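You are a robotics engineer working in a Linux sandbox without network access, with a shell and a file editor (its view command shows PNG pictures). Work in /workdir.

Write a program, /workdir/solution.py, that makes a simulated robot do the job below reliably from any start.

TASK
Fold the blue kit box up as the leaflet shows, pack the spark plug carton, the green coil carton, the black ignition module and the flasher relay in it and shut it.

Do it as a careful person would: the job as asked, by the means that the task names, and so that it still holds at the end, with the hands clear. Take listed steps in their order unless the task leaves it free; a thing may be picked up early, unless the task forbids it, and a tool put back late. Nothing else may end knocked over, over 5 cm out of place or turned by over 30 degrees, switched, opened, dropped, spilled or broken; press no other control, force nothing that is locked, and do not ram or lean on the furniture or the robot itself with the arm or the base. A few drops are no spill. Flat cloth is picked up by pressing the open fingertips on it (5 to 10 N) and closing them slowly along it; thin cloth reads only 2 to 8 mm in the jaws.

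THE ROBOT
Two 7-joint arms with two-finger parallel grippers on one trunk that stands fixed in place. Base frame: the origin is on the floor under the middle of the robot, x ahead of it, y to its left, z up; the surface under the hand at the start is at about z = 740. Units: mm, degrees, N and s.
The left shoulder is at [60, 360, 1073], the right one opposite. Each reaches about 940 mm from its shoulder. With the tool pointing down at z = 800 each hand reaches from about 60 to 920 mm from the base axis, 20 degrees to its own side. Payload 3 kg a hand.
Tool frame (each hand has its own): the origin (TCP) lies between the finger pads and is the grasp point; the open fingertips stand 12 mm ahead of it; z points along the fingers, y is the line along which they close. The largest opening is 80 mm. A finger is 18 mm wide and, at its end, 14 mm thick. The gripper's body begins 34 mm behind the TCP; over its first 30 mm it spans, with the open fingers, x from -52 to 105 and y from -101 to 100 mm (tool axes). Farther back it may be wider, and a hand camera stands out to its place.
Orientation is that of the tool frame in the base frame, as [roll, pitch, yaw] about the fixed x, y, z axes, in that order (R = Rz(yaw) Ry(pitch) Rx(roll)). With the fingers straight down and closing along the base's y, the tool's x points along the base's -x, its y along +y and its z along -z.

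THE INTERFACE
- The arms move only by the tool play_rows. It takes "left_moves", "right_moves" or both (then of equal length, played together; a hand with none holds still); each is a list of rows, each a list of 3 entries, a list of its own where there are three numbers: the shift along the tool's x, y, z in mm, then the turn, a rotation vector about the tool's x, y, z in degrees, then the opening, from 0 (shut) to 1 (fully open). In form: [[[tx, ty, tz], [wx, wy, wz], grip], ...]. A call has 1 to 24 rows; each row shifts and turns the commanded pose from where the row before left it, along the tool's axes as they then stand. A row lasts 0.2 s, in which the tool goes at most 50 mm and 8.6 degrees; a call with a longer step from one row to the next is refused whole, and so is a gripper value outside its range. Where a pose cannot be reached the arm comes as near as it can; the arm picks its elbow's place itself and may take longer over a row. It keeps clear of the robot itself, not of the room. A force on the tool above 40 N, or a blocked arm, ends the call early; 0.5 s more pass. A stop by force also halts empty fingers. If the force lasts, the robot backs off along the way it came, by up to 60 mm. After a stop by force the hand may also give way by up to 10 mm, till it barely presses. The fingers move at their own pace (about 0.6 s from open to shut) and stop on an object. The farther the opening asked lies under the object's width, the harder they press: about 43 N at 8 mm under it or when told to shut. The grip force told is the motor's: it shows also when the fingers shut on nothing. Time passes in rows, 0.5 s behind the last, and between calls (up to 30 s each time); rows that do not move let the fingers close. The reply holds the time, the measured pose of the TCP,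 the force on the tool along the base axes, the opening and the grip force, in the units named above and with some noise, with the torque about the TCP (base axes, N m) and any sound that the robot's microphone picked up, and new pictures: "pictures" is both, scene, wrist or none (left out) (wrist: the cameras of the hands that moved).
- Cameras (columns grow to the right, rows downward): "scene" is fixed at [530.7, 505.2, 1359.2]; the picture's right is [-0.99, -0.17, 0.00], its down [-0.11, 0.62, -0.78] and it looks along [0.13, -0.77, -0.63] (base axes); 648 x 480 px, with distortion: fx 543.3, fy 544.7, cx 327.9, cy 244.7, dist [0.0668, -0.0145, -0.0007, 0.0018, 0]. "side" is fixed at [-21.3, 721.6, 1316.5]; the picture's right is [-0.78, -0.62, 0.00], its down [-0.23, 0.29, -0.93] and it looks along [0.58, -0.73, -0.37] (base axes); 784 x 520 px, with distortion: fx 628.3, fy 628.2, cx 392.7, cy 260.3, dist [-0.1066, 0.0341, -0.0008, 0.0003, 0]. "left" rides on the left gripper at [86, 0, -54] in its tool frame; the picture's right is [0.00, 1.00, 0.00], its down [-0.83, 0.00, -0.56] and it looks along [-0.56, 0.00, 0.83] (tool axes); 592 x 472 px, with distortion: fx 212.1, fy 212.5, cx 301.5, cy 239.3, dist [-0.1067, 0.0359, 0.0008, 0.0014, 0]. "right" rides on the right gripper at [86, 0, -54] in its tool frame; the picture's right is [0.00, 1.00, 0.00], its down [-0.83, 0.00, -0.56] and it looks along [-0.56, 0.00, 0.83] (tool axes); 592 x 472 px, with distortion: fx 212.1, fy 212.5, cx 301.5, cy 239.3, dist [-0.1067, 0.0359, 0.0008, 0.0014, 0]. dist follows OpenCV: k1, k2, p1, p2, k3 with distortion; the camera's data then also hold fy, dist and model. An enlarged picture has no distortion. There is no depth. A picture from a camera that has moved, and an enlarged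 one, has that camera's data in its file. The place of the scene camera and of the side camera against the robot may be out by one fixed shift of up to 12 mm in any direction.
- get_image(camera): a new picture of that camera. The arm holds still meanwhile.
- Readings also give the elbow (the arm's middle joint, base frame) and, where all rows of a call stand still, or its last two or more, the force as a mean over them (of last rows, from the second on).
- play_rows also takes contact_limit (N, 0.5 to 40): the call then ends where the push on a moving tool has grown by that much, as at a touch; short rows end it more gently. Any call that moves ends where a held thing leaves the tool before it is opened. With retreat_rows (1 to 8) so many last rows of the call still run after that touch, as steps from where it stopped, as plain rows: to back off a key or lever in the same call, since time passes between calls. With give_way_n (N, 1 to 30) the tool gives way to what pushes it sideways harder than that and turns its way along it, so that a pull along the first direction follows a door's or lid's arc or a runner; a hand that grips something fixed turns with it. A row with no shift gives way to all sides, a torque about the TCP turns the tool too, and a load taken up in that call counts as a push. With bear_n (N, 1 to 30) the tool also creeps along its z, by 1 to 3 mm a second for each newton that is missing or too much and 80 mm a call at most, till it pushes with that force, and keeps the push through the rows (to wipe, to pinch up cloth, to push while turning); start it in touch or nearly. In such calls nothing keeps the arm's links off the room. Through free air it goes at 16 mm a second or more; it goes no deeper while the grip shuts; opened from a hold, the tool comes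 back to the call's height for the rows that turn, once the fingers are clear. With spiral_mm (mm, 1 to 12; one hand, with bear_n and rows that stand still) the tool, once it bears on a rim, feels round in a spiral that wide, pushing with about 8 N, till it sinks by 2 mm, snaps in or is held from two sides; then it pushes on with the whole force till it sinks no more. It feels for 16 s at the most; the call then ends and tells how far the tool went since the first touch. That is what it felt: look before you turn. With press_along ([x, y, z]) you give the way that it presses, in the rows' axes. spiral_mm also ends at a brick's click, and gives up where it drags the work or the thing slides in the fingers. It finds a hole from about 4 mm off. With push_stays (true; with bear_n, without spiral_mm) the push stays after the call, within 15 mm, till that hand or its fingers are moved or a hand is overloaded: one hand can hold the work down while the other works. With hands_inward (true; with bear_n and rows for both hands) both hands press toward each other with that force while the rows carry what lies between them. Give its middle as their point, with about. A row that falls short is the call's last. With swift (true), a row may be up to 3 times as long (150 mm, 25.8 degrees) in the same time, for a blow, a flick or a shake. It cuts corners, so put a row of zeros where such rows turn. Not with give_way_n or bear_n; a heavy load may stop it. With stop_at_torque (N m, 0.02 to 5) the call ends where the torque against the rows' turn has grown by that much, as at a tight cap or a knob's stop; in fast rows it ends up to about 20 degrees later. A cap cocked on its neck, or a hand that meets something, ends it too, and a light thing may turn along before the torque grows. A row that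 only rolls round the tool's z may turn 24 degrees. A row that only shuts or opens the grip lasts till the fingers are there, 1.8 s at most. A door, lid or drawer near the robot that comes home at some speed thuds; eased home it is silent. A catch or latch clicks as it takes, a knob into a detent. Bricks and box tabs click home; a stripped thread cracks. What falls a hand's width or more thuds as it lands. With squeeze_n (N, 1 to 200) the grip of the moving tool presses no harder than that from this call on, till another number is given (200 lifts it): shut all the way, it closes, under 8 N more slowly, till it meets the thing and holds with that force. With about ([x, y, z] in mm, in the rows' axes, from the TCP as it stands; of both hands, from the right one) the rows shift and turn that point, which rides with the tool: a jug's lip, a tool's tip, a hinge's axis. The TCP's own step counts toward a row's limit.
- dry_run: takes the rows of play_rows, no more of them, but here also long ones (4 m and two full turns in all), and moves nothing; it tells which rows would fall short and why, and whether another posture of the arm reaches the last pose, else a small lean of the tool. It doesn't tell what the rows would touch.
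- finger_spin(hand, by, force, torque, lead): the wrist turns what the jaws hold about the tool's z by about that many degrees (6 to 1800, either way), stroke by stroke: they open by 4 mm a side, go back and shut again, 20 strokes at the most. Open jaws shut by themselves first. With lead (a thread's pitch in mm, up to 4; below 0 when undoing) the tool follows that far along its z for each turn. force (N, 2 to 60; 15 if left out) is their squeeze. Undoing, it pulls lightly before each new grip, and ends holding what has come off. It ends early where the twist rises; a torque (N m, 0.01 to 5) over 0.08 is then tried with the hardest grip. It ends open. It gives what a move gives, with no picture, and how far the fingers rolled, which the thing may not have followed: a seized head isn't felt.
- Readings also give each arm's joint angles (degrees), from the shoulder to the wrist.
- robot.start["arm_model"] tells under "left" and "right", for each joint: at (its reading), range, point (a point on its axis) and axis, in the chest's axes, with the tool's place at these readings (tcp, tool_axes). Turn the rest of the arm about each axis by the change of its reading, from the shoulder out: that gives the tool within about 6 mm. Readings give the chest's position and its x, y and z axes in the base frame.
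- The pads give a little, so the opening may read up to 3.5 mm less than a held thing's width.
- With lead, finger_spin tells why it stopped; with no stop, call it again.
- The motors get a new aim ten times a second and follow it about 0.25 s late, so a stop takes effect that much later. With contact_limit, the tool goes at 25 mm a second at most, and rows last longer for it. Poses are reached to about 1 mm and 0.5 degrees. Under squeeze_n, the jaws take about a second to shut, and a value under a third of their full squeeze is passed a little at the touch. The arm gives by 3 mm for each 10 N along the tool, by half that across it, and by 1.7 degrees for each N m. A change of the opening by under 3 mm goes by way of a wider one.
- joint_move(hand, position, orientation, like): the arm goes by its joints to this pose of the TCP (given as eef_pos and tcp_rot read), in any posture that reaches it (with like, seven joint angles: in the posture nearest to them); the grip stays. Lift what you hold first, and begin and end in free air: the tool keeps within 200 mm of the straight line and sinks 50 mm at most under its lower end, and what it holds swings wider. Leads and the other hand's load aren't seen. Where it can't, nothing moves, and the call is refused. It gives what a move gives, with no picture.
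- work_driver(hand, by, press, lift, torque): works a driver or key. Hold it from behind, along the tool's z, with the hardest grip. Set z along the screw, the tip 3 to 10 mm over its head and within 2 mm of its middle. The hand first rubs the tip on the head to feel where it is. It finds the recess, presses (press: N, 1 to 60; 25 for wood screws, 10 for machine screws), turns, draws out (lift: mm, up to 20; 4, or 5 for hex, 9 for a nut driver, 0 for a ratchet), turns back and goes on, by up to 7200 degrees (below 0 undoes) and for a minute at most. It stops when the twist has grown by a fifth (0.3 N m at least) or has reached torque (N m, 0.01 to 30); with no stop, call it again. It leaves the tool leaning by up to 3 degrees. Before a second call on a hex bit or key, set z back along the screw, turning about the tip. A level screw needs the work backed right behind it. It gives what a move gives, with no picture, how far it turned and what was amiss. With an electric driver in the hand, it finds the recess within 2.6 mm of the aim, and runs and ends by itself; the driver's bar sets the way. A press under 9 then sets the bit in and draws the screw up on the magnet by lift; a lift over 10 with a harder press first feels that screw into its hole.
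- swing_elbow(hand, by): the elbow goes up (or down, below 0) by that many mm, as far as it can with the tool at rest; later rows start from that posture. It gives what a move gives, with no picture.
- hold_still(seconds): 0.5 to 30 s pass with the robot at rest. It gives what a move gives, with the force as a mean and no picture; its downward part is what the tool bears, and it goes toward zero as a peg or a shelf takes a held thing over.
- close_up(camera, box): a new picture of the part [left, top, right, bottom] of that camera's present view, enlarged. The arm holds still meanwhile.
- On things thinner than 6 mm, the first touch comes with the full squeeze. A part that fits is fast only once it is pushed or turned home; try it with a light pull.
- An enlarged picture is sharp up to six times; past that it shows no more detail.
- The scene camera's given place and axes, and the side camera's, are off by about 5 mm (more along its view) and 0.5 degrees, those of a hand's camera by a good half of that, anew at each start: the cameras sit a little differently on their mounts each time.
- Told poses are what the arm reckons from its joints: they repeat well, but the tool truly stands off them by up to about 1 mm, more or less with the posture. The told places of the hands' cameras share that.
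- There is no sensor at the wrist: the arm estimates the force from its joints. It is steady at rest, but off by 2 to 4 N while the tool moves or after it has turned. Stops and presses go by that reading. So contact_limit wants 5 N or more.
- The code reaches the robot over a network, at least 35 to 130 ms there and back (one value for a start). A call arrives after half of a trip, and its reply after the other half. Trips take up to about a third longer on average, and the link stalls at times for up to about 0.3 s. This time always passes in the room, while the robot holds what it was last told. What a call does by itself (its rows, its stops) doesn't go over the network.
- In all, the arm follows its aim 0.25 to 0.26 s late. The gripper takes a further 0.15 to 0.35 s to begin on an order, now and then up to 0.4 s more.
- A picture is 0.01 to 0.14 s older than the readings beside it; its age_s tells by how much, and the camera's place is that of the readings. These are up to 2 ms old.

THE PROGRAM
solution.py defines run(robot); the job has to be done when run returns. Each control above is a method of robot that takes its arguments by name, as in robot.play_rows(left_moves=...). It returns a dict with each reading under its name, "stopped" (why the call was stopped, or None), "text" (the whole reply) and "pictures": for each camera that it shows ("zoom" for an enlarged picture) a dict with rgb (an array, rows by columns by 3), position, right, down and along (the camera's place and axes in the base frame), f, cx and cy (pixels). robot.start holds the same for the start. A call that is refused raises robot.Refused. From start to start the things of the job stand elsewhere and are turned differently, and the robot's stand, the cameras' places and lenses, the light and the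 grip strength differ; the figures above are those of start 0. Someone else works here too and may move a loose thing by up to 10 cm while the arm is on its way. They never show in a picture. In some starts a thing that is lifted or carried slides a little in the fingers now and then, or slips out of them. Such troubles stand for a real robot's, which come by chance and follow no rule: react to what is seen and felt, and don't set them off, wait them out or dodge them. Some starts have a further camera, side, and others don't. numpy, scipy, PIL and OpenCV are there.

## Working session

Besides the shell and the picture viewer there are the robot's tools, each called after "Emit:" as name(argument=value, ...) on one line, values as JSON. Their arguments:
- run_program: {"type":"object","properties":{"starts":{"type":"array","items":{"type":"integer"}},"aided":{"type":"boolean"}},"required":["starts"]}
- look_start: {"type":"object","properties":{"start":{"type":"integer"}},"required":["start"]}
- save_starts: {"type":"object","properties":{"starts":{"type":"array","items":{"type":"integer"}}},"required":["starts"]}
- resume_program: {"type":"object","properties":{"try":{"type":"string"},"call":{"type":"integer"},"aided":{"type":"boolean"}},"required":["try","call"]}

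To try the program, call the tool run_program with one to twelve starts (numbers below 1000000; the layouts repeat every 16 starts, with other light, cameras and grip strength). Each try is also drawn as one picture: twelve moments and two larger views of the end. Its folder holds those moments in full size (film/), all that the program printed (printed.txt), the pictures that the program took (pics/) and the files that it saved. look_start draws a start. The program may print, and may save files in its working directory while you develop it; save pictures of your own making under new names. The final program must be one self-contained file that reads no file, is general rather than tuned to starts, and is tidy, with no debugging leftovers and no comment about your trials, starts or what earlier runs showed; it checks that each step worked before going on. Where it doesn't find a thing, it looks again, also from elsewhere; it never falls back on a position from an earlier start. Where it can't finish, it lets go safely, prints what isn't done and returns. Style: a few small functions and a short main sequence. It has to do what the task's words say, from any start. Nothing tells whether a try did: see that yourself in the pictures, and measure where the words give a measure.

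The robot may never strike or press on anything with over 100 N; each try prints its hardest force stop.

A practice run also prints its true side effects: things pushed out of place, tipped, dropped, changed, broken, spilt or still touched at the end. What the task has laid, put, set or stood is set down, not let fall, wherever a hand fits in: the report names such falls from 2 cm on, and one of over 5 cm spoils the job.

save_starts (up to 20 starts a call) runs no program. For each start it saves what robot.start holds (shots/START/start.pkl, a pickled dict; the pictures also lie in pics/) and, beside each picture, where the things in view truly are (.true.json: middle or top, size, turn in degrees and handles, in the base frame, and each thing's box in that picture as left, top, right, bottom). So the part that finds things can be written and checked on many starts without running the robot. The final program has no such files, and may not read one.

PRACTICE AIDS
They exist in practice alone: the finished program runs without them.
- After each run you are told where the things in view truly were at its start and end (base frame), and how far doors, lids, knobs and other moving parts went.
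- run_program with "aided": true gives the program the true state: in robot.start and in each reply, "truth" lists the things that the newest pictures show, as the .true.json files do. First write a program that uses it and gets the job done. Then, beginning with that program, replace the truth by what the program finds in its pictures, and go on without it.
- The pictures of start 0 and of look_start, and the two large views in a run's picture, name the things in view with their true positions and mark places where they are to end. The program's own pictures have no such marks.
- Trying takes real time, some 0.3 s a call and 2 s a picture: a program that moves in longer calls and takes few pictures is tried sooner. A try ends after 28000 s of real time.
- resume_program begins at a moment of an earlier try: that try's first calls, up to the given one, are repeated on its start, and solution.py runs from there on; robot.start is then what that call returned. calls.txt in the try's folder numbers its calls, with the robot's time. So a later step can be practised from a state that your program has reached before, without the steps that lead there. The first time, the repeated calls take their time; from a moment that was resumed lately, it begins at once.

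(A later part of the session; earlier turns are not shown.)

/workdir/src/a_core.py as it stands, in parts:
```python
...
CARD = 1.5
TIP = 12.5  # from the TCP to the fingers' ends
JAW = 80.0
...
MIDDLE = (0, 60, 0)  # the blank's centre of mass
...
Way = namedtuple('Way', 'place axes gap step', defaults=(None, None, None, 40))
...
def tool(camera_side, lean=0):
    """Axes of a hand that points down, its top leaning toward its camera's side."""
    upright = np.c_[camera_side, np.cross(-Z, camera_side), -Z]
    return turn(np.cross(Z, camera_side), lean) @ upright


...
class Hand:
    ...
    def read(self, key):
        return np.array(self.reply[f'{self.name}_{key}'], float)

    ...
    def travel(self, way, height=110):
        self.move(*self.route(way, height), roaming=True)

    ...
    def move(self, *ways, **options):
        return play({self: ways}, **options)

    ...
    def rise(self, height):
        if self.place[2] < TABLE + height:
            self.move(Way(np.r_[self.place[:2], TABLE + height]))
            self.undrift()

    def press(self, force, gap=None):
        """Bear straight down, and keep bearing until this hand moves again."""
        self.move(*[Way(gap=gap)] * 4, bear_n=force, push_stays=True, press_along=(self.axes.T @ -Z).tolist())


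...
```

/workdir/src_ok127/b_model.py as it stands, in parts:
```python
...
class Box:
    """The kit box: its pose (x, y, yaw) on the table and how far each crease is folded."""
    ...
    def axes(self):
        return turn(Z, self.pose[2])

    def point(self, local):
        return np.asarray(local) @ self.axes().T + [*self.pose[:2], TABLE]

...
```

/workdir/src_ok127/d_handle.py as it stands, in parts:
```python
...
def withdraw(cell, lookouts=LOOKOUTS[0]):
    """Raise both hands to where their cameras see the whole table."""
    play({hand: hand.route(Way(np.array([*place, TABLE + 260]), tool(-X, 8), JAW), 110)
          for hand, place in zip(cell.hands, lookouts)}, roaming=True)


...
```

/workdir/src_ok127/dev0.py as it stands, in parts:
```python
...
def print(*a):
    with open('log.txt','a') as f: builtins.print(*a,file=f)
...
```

View /workdir/pics/a.png

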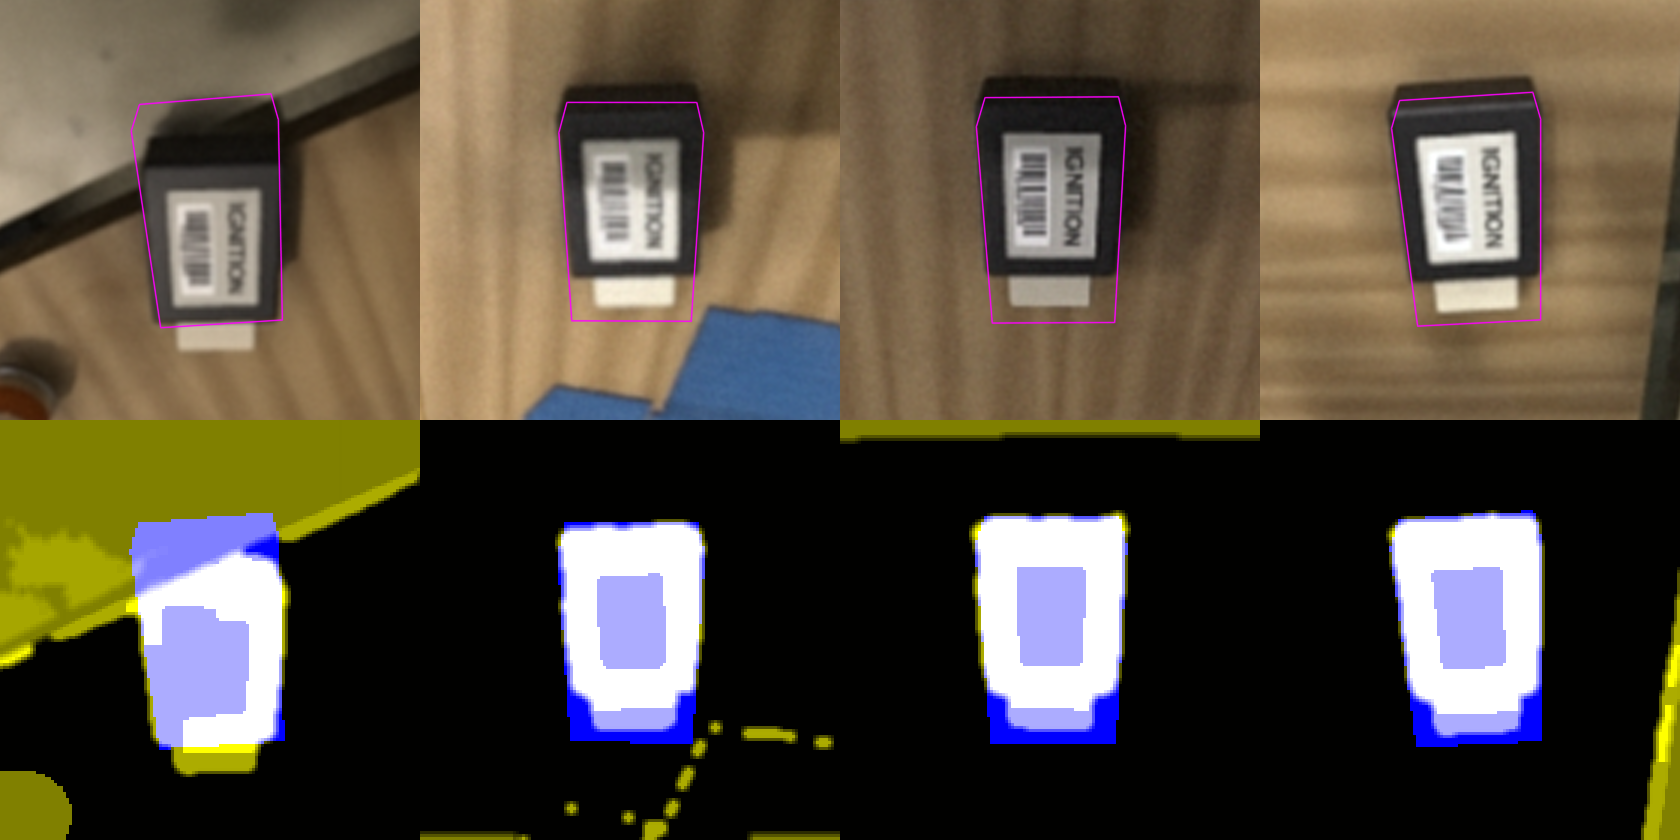

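```bash
cd /workdir && cat src/e_fold.py; cat ed.py; awk '/STEP 0/,/STEP 1/' runs/129_start221/log.txt | grep -v drift | cut -c1-200 | head -70
```

```text
# ---------------------------------------------------------------- folding

FROM_BACK, FROM_FRONT = tool(Y, 22), tool(-Y, 22)  # leaning apart keeps the two forearms clear of each other
FRONT_LOOKOUT = (0, -130, 130), FROM_FRONT
LID_LOOKOUT = (0, 260, 110), FROM_BACK
AT_FLAP = 32 * X, tool(X, 20)
LID_CREASES = 'back wall', 'lid', 'flap'


def hold(box, hand, point, axes, force):
    """Press the box down with open fingers, so that it stays put while the other hand works."""
    touch = box.at(point, axes, (9, 0, TIP), JAW, 5)
    hand.travel(touch)
    hand.move(Way(touch.place + 15 * Z), touch)
    hand.press(force)


def fingertip(box, name, offset, axes):
    """A maker of waypoints for the fingers' leading edge, given as (outward, upward) from a panel's crease."""
    panel = PANELS[name]
    contact = leading_edge(axes, panel.out)
    return lambda outward, upward, step=40: box.at((panel.hinge + outward) * panel.out + upward * Z + offset, axes, contact, 0, step)


def prise(hand, tip, length, end):
    """Press the fingertips against the edge of a flat panel, and take it up along an arc that far."""
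    hand.travel(tip(length + 7, 62), 75)
    hand.move(tip(length + 7, 20), tip(length + 6, 4, 8), tip(length + 6, -1.5, 2), tip(length - 6, -1.5, 2.5), Way(), squeeze_n=200)
    hand.move(*[tip(*polar(length - 6, angle), 4) for angle in range(4, end + 1, 4)])
    hand.move(tip(length + 4, polar(length - 6, end)[1], 12))


def fold_up(cell, name, offset, axes, end, seconds):
    """Fold a panel that lies on the table, and hold it bent past its goal, since the card springs back."""
    box, hand, panel = cell.box, cell.right, PANELS[name]
    length = max(np.dot(panel.outline, panel.out[:2])) - panel.hinge
    tip = fingertip(box, name, offset, axes)
    if box.angles[name] < 14:
        prise(hand, tip, length, 52)
    else:
        hand.travel(tip(length + 6, 62), 75)
    under = [tip(u + 0.5, max(5, v - 8), 6) for u, v in (polar(length - 2, angle) for angle in range(14, 90, 6))]
    over = [tip(*polar(length - 11, angle) + polar(CARD / 2, angle - 90) + (0, CARD / 2)) for angle in np.linspace(92, end, 10)]
    hand.move(tip(length + 6, 6, 12), *under, *over)
    if seconds:
        cell.robot.hold_still(seconds=seconds)
    hand.move(*over[::-2], tip(30, length - 7), tip(30, 62))


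def pinch_ear(cell, name):
    """Pinch a front ear and swing it far into the tray; pushed, it would tip its side over and jam."""
    box, hand, sign = cell.box, cell.left, SIDES[name.split()[0]]

    def pinch(angle, gap=0):
        spin = turn(Z, -sign * angle)
        return box.at((86.5 * sign, -72, 36) - 45 * spin @ Y, spin @ tool(-Y), gap=gap, step=20)
    start = box.angles[name]
    hand.travel(pinch(start, 40), 85)
    hand.move(pinch(start, 40))
    hand.grip(0, squeeze=20)
    hand.move(*map(pinch, np.linspace(start, 154, 22)))
    cell.robot.hold_still(seconds=8)
    hand.move(*map(pinch, np.linspace(154, 88, 10)))
    hand.grip(24)


def push_ear(cell, name):
    """Push a back ear round the end of its side, far into the tray."""
    hand, panel, outside = cell.right, PANELS[name], SIDES[name.split()[0]] * X

    def tip(angle, above=0, step=10):
        (cos, sin), crease = polar(1, angle), 86 * outside + panel.hinge * panel.out + (36 + above) * Z
        along, normal = cos * panel.out - sin * outside, cos * outside + sin * panel.out
        return cell.box.at(crease + 44 * along + normal * (CARD / 2 + np.abs(normal) @ (14, 9, 0)), FROM_BACK, gap=0, step=step)
    hand.travel(tip(-32), 85)
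    hand.move(tip(-32, step=20), *[tip(angle) for angle in np.linspace(-20, 154, 17)])
    cell.robot.hold_still(seconds=12)
    hand.move(tip(130), tip(105), tip(80), tip(80, 35, 20))


def fold_until(cell, hand, name, least, lookout, fold, *details):
    """Fold a panel until the hand's camera, from the lookout, finds it standing at the least angle."""
    box = cell.box
    for tries_left in (2, 1, 0):
        look(box, hand, lookout, *branch(name))
        if box.angles[name] >= least:
            return
        if tries_left:
            fold(cell, name, *details)
            box.angles[name] = least + 8
    raise Trouble(f'the {name} does not stand')


def fold_side(cell, name):
    """The tray is alike at both ends, so this also works on a blank that lies the wrong way round."""
    facing = -np.sign(cell.box.axes()[0, 0])
    axes = tool(facing * Y, 22)
    if cell.box.angles[name] < 80:
        hold(cell.box, cell.left, facing * (9 * X - 108 * Y), tool(facing * X), 27)
        lookout = 70 * PANELS[name].out + (0, 120 * facing, 130), axes
        fold_until(cell, cell.right, name, 80, lookout, fold_up, 54 * facing * Y, axes, 159, 15)


def fold_sides(cell):
    first, second = sorted(SIDES, key=lambda end: cell.box.point(SIDES[end] * X)[0])
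    fold_side(cell, f'{first} side')
    survey(cell)
    square_up(cell)
    fold_side(cell, f'{second} side')


def fold_front_ears(cell):
    hold(cell.box, cell.right, (0, 178, 0), FROM_BACK, 25)
    for end in SIDES:
        fold_until(cell, cell.left, f'{end} front ear', 75, ((0, -60, 110), FROM_FRONT), pinch_ear)


def roll_point(wall, roll, reach):
    """(outward, upward) of a point on the inner wall, with the front wall and the roll beyond it at these angles."""
    return polar(52, wall) + polar(reach, wall + roll)


def lift_front(cell, name):
    prise(cell.left, fingertip(cell.box, name, -12 * X, tool(X, -20)), 108.5, 60)


def roll_front(box, hand):
    """One finger raises the front wall and rolls the inner wall over the ears; then the jaws draw the two together."""
    def finger(outward, upward, step=6, gap=30, tilt=0):
        spin = turn(X, tilt)
        return box.at((-18, -74.5, 0) + spin @ (0, -outward, upward), spin @ tool(X), (0, -gap / 2 - 14, TIP), gap, step)
    raising = (15, 0), (17, 14), (22, 28), (30, 30), (40, 30), (50, 30), (60, 30)
    rolling = (70, 30), (80, 30), (90, 30), (90, 50), (90, 70), (90, 90)
    if box.angles['wall top'] + box.angles['inner wall'] < 75:
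        hand.travel(finger(118, 70), 85)
        hand.move(finger(115, 12, 40), *[finger(*roll_point(wall, roll, 54) - (0, 12)) for wall, roll in raising],
                  *[finger(*roll_point(wall, roll, 40) + (0, (roll - 30) / 15)) for wall, roll in rolling])
    else:  # rolled before and sprung back: the jaws straddle it and rock it upright
        hand.travel(finger(-52, 85, gap=46, tilt=40), 110)
        hand.move(finger(-52, 85, 40, 46, 40), *[finger(-52, 46, 6, 46, tilt) for tilt in (40, 30, 20, 10)], finger(-57, 46, 3, 46))
    hand.move(finger(-41, 40, 1.5), finger(-41, 26, 4))
    for gap in (24, 18, 13, 8):
        with suppress(Slip):
            hand.move(finger(-12.5 - gap, 26, 4, gap), *[Way()] * 4, squeeze_n=200)


def seat_tabs(box, hand):
    """Pinch the double wall ever lower until its tabs stand over their slots, then press them in with the palm."""
    for height in (26, 19, 8):
        hand.grip(20)
        hand.undrift()
        hand.move(box.at((-18, -70.5, height), tool(X), step=4))
        with suppress(Slip):
            hand.grip(0)
    for gap in (0, 10):
        with suppress(Slip):
            hand.press(20, gap)
    hand.move(Way(hand.place + 20 * Z, gap=20, step=5))


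def fold_front(cell):
    box, hand, creases = cell.box, cell.left, branch('front wall')
    hold(box, cell.right, (61, 113, 0), tool(X), 25)
    fold_until(cell, hand, 'front wall', 10, FRONT_LOOKOUT, lift_front)
    if sum(box.angles[name] for name in creases) < 245:
        roll_front(box, hand)
    else:
        hand.travel(box.at((-18, -70.5, 26), tool(X), gap=20), 85)
    box.angles.update(dict.fromkeys(creases, 90))
    cell.right.rise(40)
    for _ in range(3):
        if hand.clicks < 2:
            seat_tabs(box, hand)
    withdraw(cell)
    look(box, hand, FRONT_LOOKOUT, *creases)
    if hand.clicks < 2 or box.angles['front wall'] < 80:
        raise Trouble('the tabs have not clicked into their slots')
    box.angles.update(dict.fromkeys([*creases, 'near front ear', 'far front ear'], 90))


def hold_front_wall(cell, force=12):
    look(cell.box, cell.left, FRONT_LOOKOUT)
    hold(cell.box, cell.left, (0, -78, 53), tool(-Y, 30), force)


def fold_back_ears(cell):
    hold_front_wall(cell)
    for end in SIDES:
        fold_until(cell, cell.right, f'{end} back ear', 80, ((0, 80, 110), FROM_BACK), push_ear)


def lid_point(wall, lid, reach):
    """A point on the lid's middle line, with the back wall and the lid at these angles."""
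    return np.r_[0, (74.5, CARD / 2) + polar(52.5, wall) + polar(reach, wall + lid)]


def hold_lid(cell):
    """Hold the lid flat on the table; if it stands up, ease it down first."""
    box, hand, raised = cell.box, cell.right, cell.box.angles['back wall']
    if raised > 8:
        hold_front_wall(cell)
        arc = [box.at(lid_point(wall, 0, 110) + Z, tool(Y), gap=0, step=10) for wall in np.linspace(raised + 12, 0, 6)]
        hand.travel(arc[0], 220)
        hand.move(*arc)
        hand.travel(box.at(*LID_LOOKOUT))
    hold(box, cell.left, (0, 139, 0), FROM_FRONT, 25)
    box.angles.update({'back wall': 0, 'lid': 0})


def lift_flap(cell, name):
    prise(cell.right, fingertip(cell.box, name, *AT_FLAP), 45, 52)


def swing_by_flap(box, hand):
    """Scoop the flap's edge into the jaws and swing the lid up, pulled taut so that only the back wall's crease gives."""
    def pinch(wall, flap, gap=0, reach=44, step=10):
        point = lid_point(wall, 0, 142) + np.r_[45, polar(reach, wall + flap)]
        return box.at(point, turn(X, max(wall + flap, 76 - wall) - 90) @ tool(X), 0 * Z, gap, step)
    start, bend = box.angles['back wall'] + 0.75 * box.angles['lid'], max(27, box.angles['flap'] + 0.25 * box.angles['lid'])
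    at_edge, scooped = pinch(start, bend, 26, 46), min(bend + 27, 68)
    hand.travel(at_edge, 85 + 4 * start)
    hand.move(at_edge, pinch(start, bend + 4, 18, 39, 3), pinch(start, scooped - 1, 18, 42, 3),
              *[pinch(start + lift, scooped, 18, step=5) for lift in (4, 12)])
    hand.grip(0, squeeze=25)
    hand.move(*[pinch(start + lift, np.interp(lift, (12, 48), (scooped, scooped - 43)), 0, np.interp(lift, (12, 30), (44, 50)))
                for lift in np.linspace(12, 92 - start, 14)], roaming=True)
    hand.robot.hold_still(seconds=20)
    hand.move(*[pinch(wall, bend - 5, 0, 46) for wall in (75, 65, 55, 45)], roaming=True)
    hand.grip(48)
    hand.move(pinch(45, bend - 5, 48, 80), roaming=True)


def raise_lid(cell):
    box, hand = cell.box, cell.right
    hold_front_wall(cell, 22)
    swing_by_flap(box, hand)
    box.angles['back wall'] = 32
    look(box, hand, ((30, 220, 245), tool(X)), *LID_CREASES)
    if box.angles['back wall'] < 22:
        raise Trouble('the lid does not stay up')


def fold_back_wall(cell):
    """The flap's edge is lifted off the table first, to serve as a handle."""
    if cell.box.angles['flap'] < 15:
        hold_lid(cell)
        fold_until(cell, cell.right, 'flap', 15, LID_LOOKOUT, lift_flap)
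    raise_lid(cell)


def fold_wings_and_flap(cell):
    """The flap is only creased lightly: its spring against the front wall is what keeps the lid shut."""
    hold_lid(cell)
    for end in SIDES:
        fold_until(cell, cell.right, f'{end} wing', 85, LID_LOOKOUT, fold_up, 241 * Y, FROM_BACK, 156, 12)
    fold_until(cell, cell.right, 'flap', 39, LID_LOOKOUT, fold_up, *AT_FLAP, 92, 0)


# ---------------------------------------------------------------- packing and shutting

def pack(cell):
    for _ in range(14):
        if cell.loose():
            relocate(cell, cell.loose()[0], packing=True)
    cell.left.travel(cell.box.at((0, -10, 170), tool(-Y, -10)))
    view = View(cell.left)
    for part in cell.parts:
        if part in cell.loose() or view.mean(view.maps['any'], part.corners(part.pose)) < 0.35:
            part.pose = None
            raise Trouble(f'the {part.name} is not in the box')
    cell.parts = []


def on_lid(box, wall, lid, reach=92, step=8):
    """The waypoint at which the shut fingers touch the lid's outer face."""
    axes, normal = tool(Y, 28), np.r_[0, polar(1, wall + lid - 90)]
    return box.at(lid_point(wall, lid, reach) + normal * (CARD / 2 + 9 * abs(normal @ axes[:, 0])), axes, gap=0, step=step)


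def astride(box, lid, off=0, step=4):
    """The waypoint with one finger on the lid and the other behind the back wall, where it keeps the box from sliding."""
    return box.at((0, 75 + off, 45 + off), turn(X, lid - 96) @ tool(X), (0, -JAW / 2, TIP), JAW, step)


def on_flap(box, lid, flap, reach, step=6):
    """The waypoint that puts the open fingers' ends on the flap, with the lid and the flap at these angles."""
    return box.at(lid_point(90, lid, 142) + np.r_[0, polar(reach, 90 + lid + flap)], tool(-Y, 42), (-9, 0, TIP), JAW, step)


def swing_lid(cell):
    """Push the back wall upright ahead of the lid's own crease, so that the wings pass over the ears."""
    box, hand = cell.box, cell.right
    if box.angles['lid'] < 30:
        stages = [(wall, 0, 145 - wall / 5.5) for wall in range(24, 86, 12)] + [(88, 0, 96), (90, 15, 95), (90, 30, 94)]
    else:  # shut before and sprung open
        stages = (25, 25, 95), (35, 38, 90), (49, 48, 90), (80, 50, 90)
    hold_front_wall(cell)
    hand.travel(on_lid(box, 22, 0, 168), 200)
    hand.move(on_lid(box, 22, 0, 168, 40), *[on_lid(box, *stage) for stage in stages], squeeze_n=200)
    box.angles.update({'back wall': 80, 'lid': 50})


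def tuck_flap(box, left, right):
    """The right hand lowers the lid while the left, stroking up the flap, tucks it in behind the front wall."""
    aside = on_flap(box, 62, 53, 110, 40)
    left.travel(aside, 85)
    left.move(aside)
    right.move(on_lid(box, 90, 50), on_lid(box, 90, 62))
    left.move(on_flap(box, 62, 15, 70, 40), *[on_flap(box, 62, *point) for point in ((15, 36), (33, 34), (50, 30))])
    right.move(on_lid(box, 90, 50), on_lid(box, 75, 0, step=30), astride(box, 45, 20, 30), astride(box, 45), astride(box, 62))
    left.move(*[on_flap(box, 62, *point) for point in ((72, 28.5), (87, 27), (100, 26))])
    for lid in range(63, 76, 3):
        play({left: [on_flap(box, lid, 80 + lid / 3, 36 - lid / 6, 9)], right: [astride(box, lid)]})
    left.move(on_flap(box, 75, 70, 27), aside)


def shut_lid(cell):
    box, hand = cell.box, cell.right
    swing_lid(cell)
    tuck_flap(box, cell.left, hand)
    hand.move(*[astride(box, lid, step=2) for lid in (80, 85, 90)])
    cell.robot.hold_still(seconds=15)
    box.angles.update(dict.fromkeys(LID_CREASES, 88))
    hand.move(astride(box, 70, 5), astride(box, 50, 40, 10), astride(box, 60, 110, 30))
    cell.robot.hold_still(seconds=8)
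    hand.rise(250)
    look(box, hand, ((170, 0, 130), tool(X, 15)), *LID_CREASES)
    if box.angles['back wall'] + box.angles['lid'] < 174:
        raise Trouble('the lid has sprung open')
def sub(f,a,b):
    f=F(f); s=open(f).read(); assert s.count(a)==1,(f,a,s.count(a)); open(f,'w').write(s.replace(a,b))
def between(f,a,z,b):
    f=F(f); s=open(f).read(); i=s.index(a); j=s.index(z,i) if z else len(s); open(f,'w').write(s[:i]+b+s[j:])
def F(f):
    import glob
    return glob.glob('/workdir/src/%s_*.py'%f)[0] if len(f)==1 else '/workdir/src/'+f
STEP 0 slide_blank #0 t=0 real 0
  room [ 499. 1027. -642.  258.  833. -430.   34.]
  #11 t=13 box lr [ 678.  -187.2  180.8] err [ 3.   0.8 -0.2] 
  #11 parts coil[762 -535 -12]e[3 -1 1] flasher[787 121 22]e[3 -4 -2] ignition[643 176 -33]e[0 -2 4] spark[628 -480 2]e[3 -2 -1]
  #24 parts coil[757 -537 -13]e[-2 -3 0]
  #29 pick coil carton right [ 757.4 -537.1  774. ] roll -104 lean 0 w 43.7
  #40 put coil carton [ 755. -550.  774.]
  #52 t=56 box lr [ 678.  -187.1  180.8] err [ 3.   0.9 -0.2] 
  #52 parts coil[759 -547 -1]e[3 -1 -2] flasher[784 121 11]e[0 -4 2] ignition[643 176 -33]e[0 -2 4] spark[630 -480 3]e[4 -2 1]
  #59 parts spark[629 -476 3]e[4 2 1]
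  #64 pick spark plug carton right [ 629.7 -476.9  762. ] roll 4 lean -0 w 23.5
  #76 put spark plug carton [ 635. -570.  762.]
  #83 t=86 box lr [ 678.1 -186.5  180.7] err [ 3.1  0.5 -0.3] 
  #83 parts coil[758 -547 1]e[2 -1 2] flasher[784 121 7]e[0 -3 -2] ignition[643 176 -33]e[0 -2 4] spark[638 -568 90]e[4 -2 0]
  #103 t=111 box lr [ 661.9 -172.6  180.7] err [ 2.9  1.4 -0.3] 
  #103 parts coil[759 -547 -1]e[4 0 -2] flasher[783 120 7]e[-1 -5 -2] ignition[642 176 -30]e[-1 -2 8] spark[638 -567 90]e[4 -1 0]
  #110 parts ignition[642 176 -39]e[0 -2 -1]
  #115 pick ignition module left [642.5 176.4 762. ] roll -39 lean 0 w 37.5
  #124 put ignition module [635. 190. 762.]
  #128 t=138 box lr [ 662.  -172.9  180.6] err [ 3.   1.1 -0.4] 
  #128 parts coil[759 -547 -1]e[3 0 -2] flasher[784 121 13]e[0 -4 4] ignition[636 188 0]e[2 -2 0] spark[638 -568 90]e[4 -3 0]
  #150 t=165 box lr [ 646.5 -160.4  180.4] err [3.5 0.6 0.4] 
  #150 parts coil[759 -547 2]e[3 -1 2] flasher[783 120 7]e[-1 -5 -2] ignition[636 187 0]e[3 -3 0] spark[638 -568 90]e[4 -2 0]
  #170 t=195 box lr [ 622.4 -142.7  180.1] err [-0.6  0.3  1.1] 
  #170 parts coil[757 -547 0]e[1 -1 0] flasher[784 121 7]e[0 -4 -2] ignition[634 188 1]e[0 -1 2] spark[638 -568 90]e[4 -2 0]
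  #189 t=219 box lr [ 619.4 -136.5  179.4] err [2.4 0.5 0.4] 
  #189 parts coil[759 -547 -1]e[3 -1 -2] flasher[784 121 22]e[0 -4 -2] ignition[635 188 0]e[1 -2 0] spark[638 -568 90]e[4 -2 0]
  #208 t=245 box lr [ 616.5 -133.6  179.2] err [2.5 1.4 0.2] 
  #208 parts coil[756 -547 0]e[1 -1 0] flasher[784 122 7]e[0 -2 -2] ignition[635 188 0]e[1 -2 0] spark[638 -568 90]e[4 -2 0]
  #227 t=271 box lr [ 616.6 -133.6  179.2] err [2.6 1.4 0.2] 
  #227 parts coil[759 -547 0]e[3 -1 0] flasher[783 121 15]e[-1 -4 6] ignition[635 188 -1]e[1 -2 -2] spark[638 -568 90]e[4 -2 0]
  TROUBLE #227 the blank will not slide into place [('slide_blank', 894)]
  #231 t=277 box lr [ 616.4 -133.6  179.2] err [2.4 1.4 0.2] 
  #231 parts coil[758 -547 0]e[2 -1 0] flasher[783 121 -7]e[-1 -4 -2] ignition[636 188 0]e[3 -2 0] spark[638 -568 90]e[4 -2 0]
  #250 t=302 box lr [ 615.5 -133.   179.2] err [2.5 1.  0.2] 
  #250 parts coil[758 -547 -1]e[2 -1 -2] flasher[784 121 0]e[0 -4 6] ignition[636 188 0]e[3 -2 0] spark[638 -567 90]e[3 -1 0]
  #269 t=324 box lr [ 608.3 -129.1  179.8] err [-0.7 -0.1  0.8] 
  #269 parts coil[759 -548 -1]e[3 -1 -2] flasher[784 121 0]e[0 -4 6] ignition[634 188 0]e[0 -2 0] spark[638 -567 90]e[4 -2 0]
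  #288 t=348 box lr [ 607.7 -128.2  179.9] err [-0.3  0.8  0.9] 
  #288 parts coil[757 -547 0]e[2 0 0] flasher[784 121 22]e[0 -4 -2] ignition[635 188 1]e[1 -2 2] spark[638 -568 90]e[4 -2 0]
  #307 t=372 box lr [ 607.7 -128.1  179.9] err [-0.3  0.9  0.9] 
  #307 parts coil[759 -548 0]e[3 -2 0] flasher[784 120 -7]e[0 -5 -2] ignition[635 188 0]e[1 -2 0] spark[638 -568 90]e[4 -2 0]
  #326 t=397 box lr [ 606.3 -126.8  179.8] err [-0.7  0.2  0.8] 
  #326 parts coil[759 -547 0]e[3 -1 0] flasher[782 121 26]e[-1 -3 2] ignition[635 188 0]e[1 -1 0] spark[638 -568 88]e[4 -2 -2]
STEP 1 calibrate #326 t=397 real 423
```

```bash
cd /workdir; cat > t23.py <<'E'
import glob,re,numpy as np
for d in sorted(glob.glob('runs/*_start*/log.txt')):
    if int(d[5:8])<84: continue
    s=open(d).read()
    if 'STEP 0' not in s or 'STEP 1' not in s: continue
    s=s[s.index('STEP 0'):s.index('STEP 1')]
    P=[];out=[];picked=False
    for l in s.split('\n'):
        if ' pick ' in l or 'TROUBLE' in l: picked=True
        m=re.search(r'#(\d+) t=\d+ box lr \[([^]]*)\]',l)
        if m:
            p=np.array(m.group(2).split(),float)[:2]; n=int(m.group(1))
            if P and not picked and n-P[-1][1]>6:
                sh=np.array([590,-110])-P[-1][0]
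                out.append('%.0f/%.0f'%((p-P[-1][0])@sh/np.linalg.norm(sh),1.3*np.linalg.norm(sh)))
            P.append((p,n)); picked=False
    print(d[5:-8],*out)
E
python3 t23.py; awk '/STEP 0/,/STEP 1/' runs/129_start221/log.txt | grep drift | head; sed -n '84,100p' runs/129_start221/arms.txt | cut -c1-250; cat mx; cat x3.py | head -60
```

```text
084_start10 110/191 24/48
084_start12 96/151
084_start14 92/156 25/37
084_start15 53/119 19/50
084_start3 58/127
084_start4 84/131
084_start6 76/158 15/62
084_start7 40/109 13/57
092_start100 61/132
092_start101 38/84
092_start104 82/137
092_start105 29/176
092_start107 91/170 16/52
092_start109 77/154 28/55
092_start96 97/189 21/63
092_start97 48/95 19/32
095_start106 87/184 37/71
095_start112 67/178 25/91 11/59
095_start113 45/94 20/36
095_start114 121/192 24/35
095_start115 61/131
095_start116 53/129 16/61
095_start117 44/101 19/44
095_start118 68/154 20/68
098_start119 47/110
098_start120 66/139 31/54
098_start121 26/172 1/153
098_start122 85/184 33/73
098_start123 106/169
098_start124 87/143 21/30
098_start125 80/151 20/47
098_start126 89/162 31/47
100_start124 85/144 23/34
100_start127 72/120
100_start128 76/181 32/83
100_start130 111/188 23/43
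100_start131 72/132
100_start137 30/173
101_start128 85/181 29/71
101_start131 65/132
101_start132 61/133
101_start133 40/100 14/48
101_start134 61/154 23/76
101_start135 50/105
101_start138 93/188 32/66
108_start136 80/136
108_start139 98/167
108_start140 98/151
108_start141 86/150 22/38
108_start142 99/164 21/36
108_start143 70/125
108_start145 52/98
108_start153 32/176
122_start206 95/160 28/39
122_start207 46/127 28/67
122_start210 115/183 20/35
122_start217 31/170
126_start208 76/169 22/71
126_start209 42/98 20/43
126_start211 61/132
126_start212 61/132 20/53
126_start213 36/91
126_start214 69/155 20/66
127_start208 82/169 17/63
127_start209 59/98
127_start211 75/131
127_start212 43/132 20/76
127_start213 44/91
127_start214 59/155 24/79
129_start215 46/100
129_start216 84/129
129_start218 82/184 41/77
129_start219 84/174 25/65
129_start220 88/153 21/38
129_start221 21/152 20/124 30/98 7/60 4/51 -0/46 1/46 8/45 1/34 0/33 2/33
115 440 col/plate door 158 p [642 176 762] [ 347  460 1190] [-31  59  52 106 -63  49  15] [ 583 -420 1000] [ 149 -254 1369] [ 86  22 -94 132  33  46 -30]
118 437 col/plate door 158 p [641 176 775] [ 343  462 1200] [-32  57  53 107 -62  49  14] [ 583 -420 1000] [ 149 -254 1369] [ 86  22 -94 132  33  46 -30]
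119 441 col/plate door 158 p [639 181 775] [ 341  462 1205] [-32  56  52 108 -61  49  29] [ 583 -420 1000] [ 149 -254 1369] [ 86  22 -94 132  33  46 -30]
120 446 col/plate door 158 p [634 190 775] [ 336  458 1217] [-32  53  50 110 -58  46  51] [ 583 -420 1000] [ 149 -254 1369] [ 86  22 -94 132  33  46 -30]
121 445 col/plate door 158 p [634 189 775] [ 337  457 1216] [-32  53  50 110 -58  46  51] [ 583 -420 1000] [ 149 -254 1369] [ 86  22 -94 132  33  46 -30]
122 451 col/plate door 158 p [634 189 761] [ 340  456 1209] [-31  55  48 109 -60  45  52] [ 583 -420 1000] [ 149 -254 1369] [ 86  22 -94 132  33  46 -30]
123 451 col/plate door 158 p [635 189 760] [ 340  456 1209] [-30  55  48 109 -60  45  52] [ 583 -420 1000] [ 149 -254 1369] [ 86  22 -94 132  33  46 -30]
124 426 col/plate door 158 p [634 190 850] [ 309  462 1258] [-37  46  57 113 -52  51  49] [ 583 -419 1000] [ 149 -254 1369] [ 86  22 -94 132  33  46 -30]
125 405 hand/plate door 158 p [607 195 924] [ 256  464 1312] [-48  35  68 121 -47  50  48] [ 583 -419  999] [ 149 -254 1369] [ 86  22 -94 132  33  46 -30]
126 377 hand/plate door 158 p [583 199 999] [ 194  463 1351] [-67  27  88 127 -40  50  45] [ 583 -420  999] [ 149 -254 1369] [ 86  22 -94 132  33  46 -30]
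129 310 hand/plate door 183 p [582 199 999] [ 194  463 1351] [-66  27  88 127 -40  50  45] [ 605 -367  945] [ 184 -228 1344] [ 72  26 -74 129  38  43 -27]
130 220 hand/plate door 229 p [582 199 999] [ 194  463 1351] [-66  27  88 127 -40  50  45] [ 639 -286  863] [ 231 -183 1287] [ 62  39 -56 118  47  45 -23]
131 230 hand/plate door 187 j [583 199 999] [ 194  463 1351] [-66  27  88 127 -40  50  45] [ 640 -286  864] [ 239 -225 1310] [ 51  32 -44 119  35  39 -15]
132 238 hand/plate door 154 j [582 199 999] [ 194  463 1351] [-66  27  88 127 -40  50  45] [ 640 -286  864] [ 246 -258 1321] [ 41  27 -33 120  24  36  -9]
133 238 hand/plate door 153 j [582 199 999] [ 194  463 1351] [-66  27  88 127 -40  50  45] [ 640 -286  863] [ 245 -259 1320] [ 41  27 -33 120  24  36  -9]
134 192 hand/plate door 182 p [582 200 999] [ 194  463 1351] [-66  27  88 127 -40  50  45] [ 662 -233  810] [ 279 -229 1275] [ 39  38 -28 110  28  37  -6]
135 197 hand/plate door 188 p [582 200 999] [ 194  463 1351] [-66  27  88 127 -40  50  45] [ 663 -233  757] [ 302 -223 1245] [ 36  44 -24 108  31  33  -8]
#!/bin/bash
# mx experiment_file : builds solution.py with an experiment (defines exp(c))
cd /workdir; cat src/[a-f]_*.py src/arms.py src/dev.py xlib.py $1 > solution.py
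cat >> solution.py <<'F'
def run(robot):
    global SPY,CELL
    SPY=Spy(robot); CELL=c=Cell(SPY)
    try: exp(c)
    except Exception: print(traceback.format_exc()[-700:])
F
python3 -c "import solution"
def exp(c):
    h=c.right; g=np.random.default_rng(0); withdraw(c); global print; pr=print; print=lambda *a:None
    for tag,name,axes,at in (('flap','flap',tool(X,20),(580,-120)),('side','far side',tool(Y,22),(470,-400)),('flat','flap',tool(X,4),(580,-120))):
        for z in (-1.5,-3):
            for gap,sq in ((0,200),(0,5),(3,200)):
                out=[]
                for k in range(10):
                    box=Box((*(at+g.uniform(-8,8,2)),180+g.uniform(-2,2))); t0=fingertip(box,name,0*X,axes); tip=lambda *a:t0(*a)._replace(gap=gap)
                    if k==0: h.travel(tip(52,30),40); h.grip(20); h.grip(gap,sq)
                    h.move(tip(52,20)); h.undrift()
                    try: h.move(tip(51,4,8),tip(51,z,2),tip(39,z,2.5),Way()); out.append('%.0f'%np.linalg.norm(h.read('ft_force')))
                    except Trouble as e: out.append('X%.0f'%h.read('width'))
                    for _ in range(3):
                        try: h.rise(34); break
                        except Trouble: out.append('up')
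                pr(tag,z,gap,sq,' '.join(out))
```

```bash
cd /workdir && cat xlib.py; cat > x3.py <<'E'
def exp(c):
    h=c.right; withdraw(c)
    def where():
        SPY.get_image(camera='left'); t=SPY.T['blue kit box']; return np.r_[t['centre'][:2],t['yaw']]
    p=where()
    for mode,val,step in (('bear',7,8),('bear',10,8),('bear',7,3),('pos',1.5,8),('pos',3,8),('pos',1.5,3),('pos',3,3)):
        out=[]
        for shift in ((35,-30),(-35,30)):
            box=Box(p); way=Way(box.point(MIDDLE)+(TIP+CARD)*Z,tool(-X),JAW)
            try:
                h.travel(way,50); h.move(Way(way.place+18*Z),Way(way.place+3*Z,step=8)); f0=h.read('ft_force')
                if mode=='bear':
                    h.press(val); z1=h.read('eef_pos')[2]; f1=h.read('ft_force')
                    h.move(Way(h.place+np.r_[shift,0],step=step),bear_n=val,press_along=(h.axes.T@-Z).tolist())
                else:
                    h.move(Way(way.place-val*Z,step=2),Way()); z1=h.read('eef_pos')[2]; f1=h.read('ft_force')
                    h.move(Way(h.place+np.r_[shift,0],step=step))
                z2=h.read('eef_pos')[2]; f2=h.read('ft_force')
                h.rise(50)
            except Trouble as e: print('T',e); h.rise(50)
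            q=where(); print(mode,val,step,shift,'moved',q-p,'F0',f0,'z %.1f'%z1,f1,'z %.1f'%z2,f2); p=q
E
./mx x3.py
```

```text
def tp(c,cams=('right',)):
    for k in cams: SPY.get_image(camera=k)
    t=SPY.T['blue kit box']; return np.r_[t['centre'][:2],t['yaw']%360]
def rep(c,h,tag,cams=('left','right')):
    p=tp(c,cams); print(tag,'#%d'%SPY.n,'d',(h.read('eef_pos')-h.place)@c.box.axes(),'F',h.read('ft_force')@c.box.axes(),'w',h.read('width'),p,' '.join('%s=%.0f'%(SHORT[n],SPY.fresh[n]['now']) for n in PANELS if n in SPY.fresh and abs(SPY.fresh[n]['now'])>3))
def ang(c,tag,cams=('right','scene')):
    p=tp(c,cams); print(tag,'#%d'%SPY.n,p,[SPY.fresh.get(n,{}).get('now') for n in LID_CREASES],'top z',SPY.fresh.get('wall top',{}).get('centre',[0]*3)[2])
```

Emit:
resume_program(try="129_start221", call=227, aided=true)

```text
start 221: the program ran to its end; ended at 375 s after 90 calls; force stops 2, the hardest at 40 N; side effects: none; picture: runs/130_start221/film.png
truly, at the start (base frame, mm): blue kit box middle [675.0, -188.0, 741.0], turned -179.0 degrees; spark plug carton middle [626.0, -479.0, 754.0], turned 3.0 degrees; blue kit box inside top [675.0, -189.0, 742.0], turned -179.0 degrees; green coil carton middle [759.0, -534.0, 762.0], turned -13.0 degrees; black ignition module middle [643.0, 178.0, 751.0], turned -38.0 degrees; flasher relay middle [784.0, 125.0, 760.0], turned -126.0 degrees; blue kit box right back ear middle [565.0, -289.0, 741.0], turned to 0.0 degrees (shut 90.0, open 0.0); blue kit box right lid wing middle [575.0, -391.0, 741.0], turned to 0.0 degrees (shut 90.0, open 0.0); blue kit box right side middle [563.0, -189.0, 741.0], turned to 0.0 degrees (shut 90.0, open 0.0); blue kit box back wall middle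 [677.0, -289.0, 741.0], turned to 0.0 degrees (shut 90.0, open 0.0); blue kit box lid middle [678.0, -386.0, 741.0], turned to -0.0 degrees (shut 90.0, open 0.0); blue kit box lid flap middle [679.0, -478.0, 741.0], turned to -0.0 degrees (shut 90.0, open 0.0); blue kit box right front ear middle [562.0, -88.0, 741.0], turned to 0.0 degrees (shut 90.0, open 0.0); blue kit box inner wall middle [673.0, -31.0, 741.0], turned to -0.0 degrees (shut 90.0, open 0.0); blue kit box wall top middle [673.0, -59.0, 741.0], turned to -0.0 degrees (shut 90.0, open 0.0); blue kit box left lid wing middle [781.0, -388.0, 741.0], turned to 0.0 degrees (shut 90.0, open 0.0)
truly, at the end (base frame, mm): blue kit box middle [624.0, -129.0, 741.0], turned 179.0 degrees; spark plug carton middle [635.0, -566.0, 752.0], turned -90.0 degrees; blue kit box inside top [624.0, -130.0, 742.0], turned 179.0 degrees; green coil carton middle [756.0, -547.0, 762.0], turned 0.0 degrees; black ignition module middle [634.0, 190.0, 751.0], turned 0.0 degrees; flasher relay middle [784.0, 125.0, 760.0], turned -126.0 degrees; blue kit box back wall middle [623.0, -230.0, 741.0], turned to -0.0 degrees (shut 90.0, open 0.0); blue kit box right side middle [512.0, -127.0, 741.0], turned to 0.1 degrees (shut 90.0, open 0.0); blue kit box right back ear middle [511.0, -227.0, 741.0], turned to 0.2 degrees (shut 90.0, open 0.0); blue kit box left side middle [736.0, -131.0, 741.0], turned to 0.2 degrees (shut 90.0, open 0.0); blue kit box left back ear middle [734.0, -231.0, 741.0], turned to 0.2 degrees (shut 90.0, open 0.0); blue kit box front wall middle [626.0, -29.0, 741.0], turned to 0.0 degrees (shut 90.0, open 0.0); blue kit box lid middle [621.0, -327.0, 741.0], turned to 0.0 degrees (shut 90.0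, open 0.0); blue kit box wall top middle [626.0, 0.0, 741.0], turned to 0.0 degrees (shut 90.0, open 0.0); blue kit box right front ear middle [514.0, -26.0, 741.0], turned to 0.1 degrees (shut 90.0, open 0.0); blue kit box right lid wing middle [518.0, -329.0, 741.0], turned to 0.1 degrees (shut 90.0, open 0.0)
truly, parts that move: blue kit box right back ear turns from 90 (shut) to 0 (open) degrees: 0 at the start, 0 to 0.2 on the way, 0.2 at the end; blue kit box right lid wing turns from 90 (shut) to 0 (open) degrees: 0 at the start, 0 to 0.1 on the way, 0.1 at the end; blue kit box right side turns from 90 (shut) to 0 (open) degrees: 0 at the start, 0 to 0.1 on the way, 0.1 at the end; blue kit box back wall turns from 90 (shut) to 0 (open) degrees: 0 at the start, 0 to 0 on the way, -0 at the end; blue kit box lid turns from 90 (shut) to 0 (open) degrees: -0 at the start, -0 to -0 on the way, 0 at the end; blue kit box lid flap turns from 90 (shut) to 0 (open) degrees: -0 at the start, -0 to -0 on the way, 0 at the end; blue kit box right front ear turns from 90 (shut) to 0 (open) degrees: 0 at the start, 0 to 0.1 on the way, 0.1 at the end; blue kit box inner wall turns from 90 (shut) to 0 (open) degrees: -0 at the start, -0 to -0 on the way, 0 at the end
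```

```bash
cd /workdir && cat runs/130*/log.txt | cut -c1-220
```

```text
bear 7 8 (35, -30) moved [13. -8.  1.] F0 [0.5 0.  3.4] z 754.3 [ 1.8 -0.6  4.8] z 754.0 [-0.1 -1.   8.2]
bear 7 8 (-35, 30) moved [-2.  1. -1.] F0 [0.3 0.8 6.2] z 756.4 [0.1 0.3 5.6] z 754.2 [-1.1 -2.5  7.9]
    #22 t=295 stopped in row 4 (right hand): the force on the to ['stopped in row 4 (right hand): the force on the tool passed its limit at 40 N (the readings are from after the stop); the commanded pose is now the me'] 
T stopped in row 4 (right hand): the force on the tool passed its limit at 40 N (the readings are from after the stop); the commanded pose is now the measured one
bear 10 8 (35, -30) moved [ 7. -4.  1.] F0 [-0.4 -1.4  5. ] z 754.0 [-1.3 -1.5  8.5] z 754.2 [-1.1 -2.5  7.9]
    drift #29 r [1.1 0.2 2.8]
bear 10 8 (-35, 30) moved [-16.  14.  -1.] F0 [-0.1 -0.7  5.1] z 754.1 [-2.7 -2.1 10.3] z 754.2 [ 3.3 -4.4 12.9]
bear 7 3 (35, -30) moved [10. -6.  0.] F0 [-0.2 -0.3  6.2] z 755.0 [-0.6  0.   5.8] z 754.2 [ 1.4 -1.   5.3]
bear 7 3 (-35, 30) moved [-9.  6.  0.] F0 [ 1.3 -1.7  4.6] z 754.3 [ 0.7 -0.6  4.5] z 754.2 [1.5 0.6 3.9]
    #46 t=322 stopped in row 3 (right hand): the force on the to ['stopped in row 3 (right hand): the force on the tool passed its limit at 40 N (the readings are from after the stop); the commanded pose is now the me'] 
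T stopped in row 3 (right hand): the force on the tool passed its limit at 40 N (the readings are from after the stop); the commanded pose is now the measured one
pos 1.5 8 (35, -30) moved [2. 0. 0.] F0 [ 0.6 -1.3  5.5] z 753.9 [-0.8 -1.3 10.7] z 754.2 [1.5 0.6 3.9]
pos 1.5 8 (-35, 30) moved [-11.   9.   0.] F0 [-0.3 -1.8  4.2] z 754.2 [-1.7  0.1  9.5] z 754.2 [ 3.2 -3.4 10.2]
    #57 t=333 None [] r [ 607.2 -182.8  754.1] F[-0.5 -0.6 13. ] w79.8
    #58 t=335 None [] r [ 641.6 -212.6  754.1] F[-4.9  2.8 15. ] w79.5
pos 3 8 (35, -30) moved [ 24. -17.   0.] F0 [1.  1.  4.7] z 754.1 [-0.5 -0.6 13. ] z 754.1 [-4.9  2.8 15. ]
pos 3 8 (-35, 30) moved [-15.  13.   0.] F0 [ 1.3 -0.8  6.3] z 754.2 [-1.9 -0.4 11.8] z 754.1 [ 3.3 -2.1 10.2]
pos 1.5 3 (35, -30) moved [ 24. -16.   0.] F0 [-0.3 -1.6  5.5] z 754.2 [ 0.7 -1.9  8.1] z 754.0 [-2.8  1.5 11.7]
pos 1.5 3 (-35, 30) moved [-19.  15.   0.] F0 [ 0.9 -0.5  5.6] z 754.1 [-1.2 -1.4 10.3] z 754.0 [ 5.1 -2.9 11.1]
    #82 t=366 None [] r [ 656.2 -217.6  754.1] F[-2.7  2.  16. ] w79.8
pos 3 3 (35, -30) moved [ 26. -18.   0.] F0 [ 1.5 -1.9  6.5] z 754.1 [-1.5 -2.7 12.5] z 754.1 [-2.7  2.  16. ]
    #87 t=370 None [] r [ 647.3 -205.9  754.3] F[-1.2 -1.6 13.7] w79.8
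    #88 t=374 None [] r [ 613.5 -176.4  754.2] F[ 3.6 -3.6 13. ] w79.8
pos 3 3 (-35, 30) moved [-24.  17.   0.] F0 [ 2.4 -1.9  5.8] z 754.3 [-1.2 -1.6 13.7] z 754.2 [ 3.6 -3.6 13. ]
```

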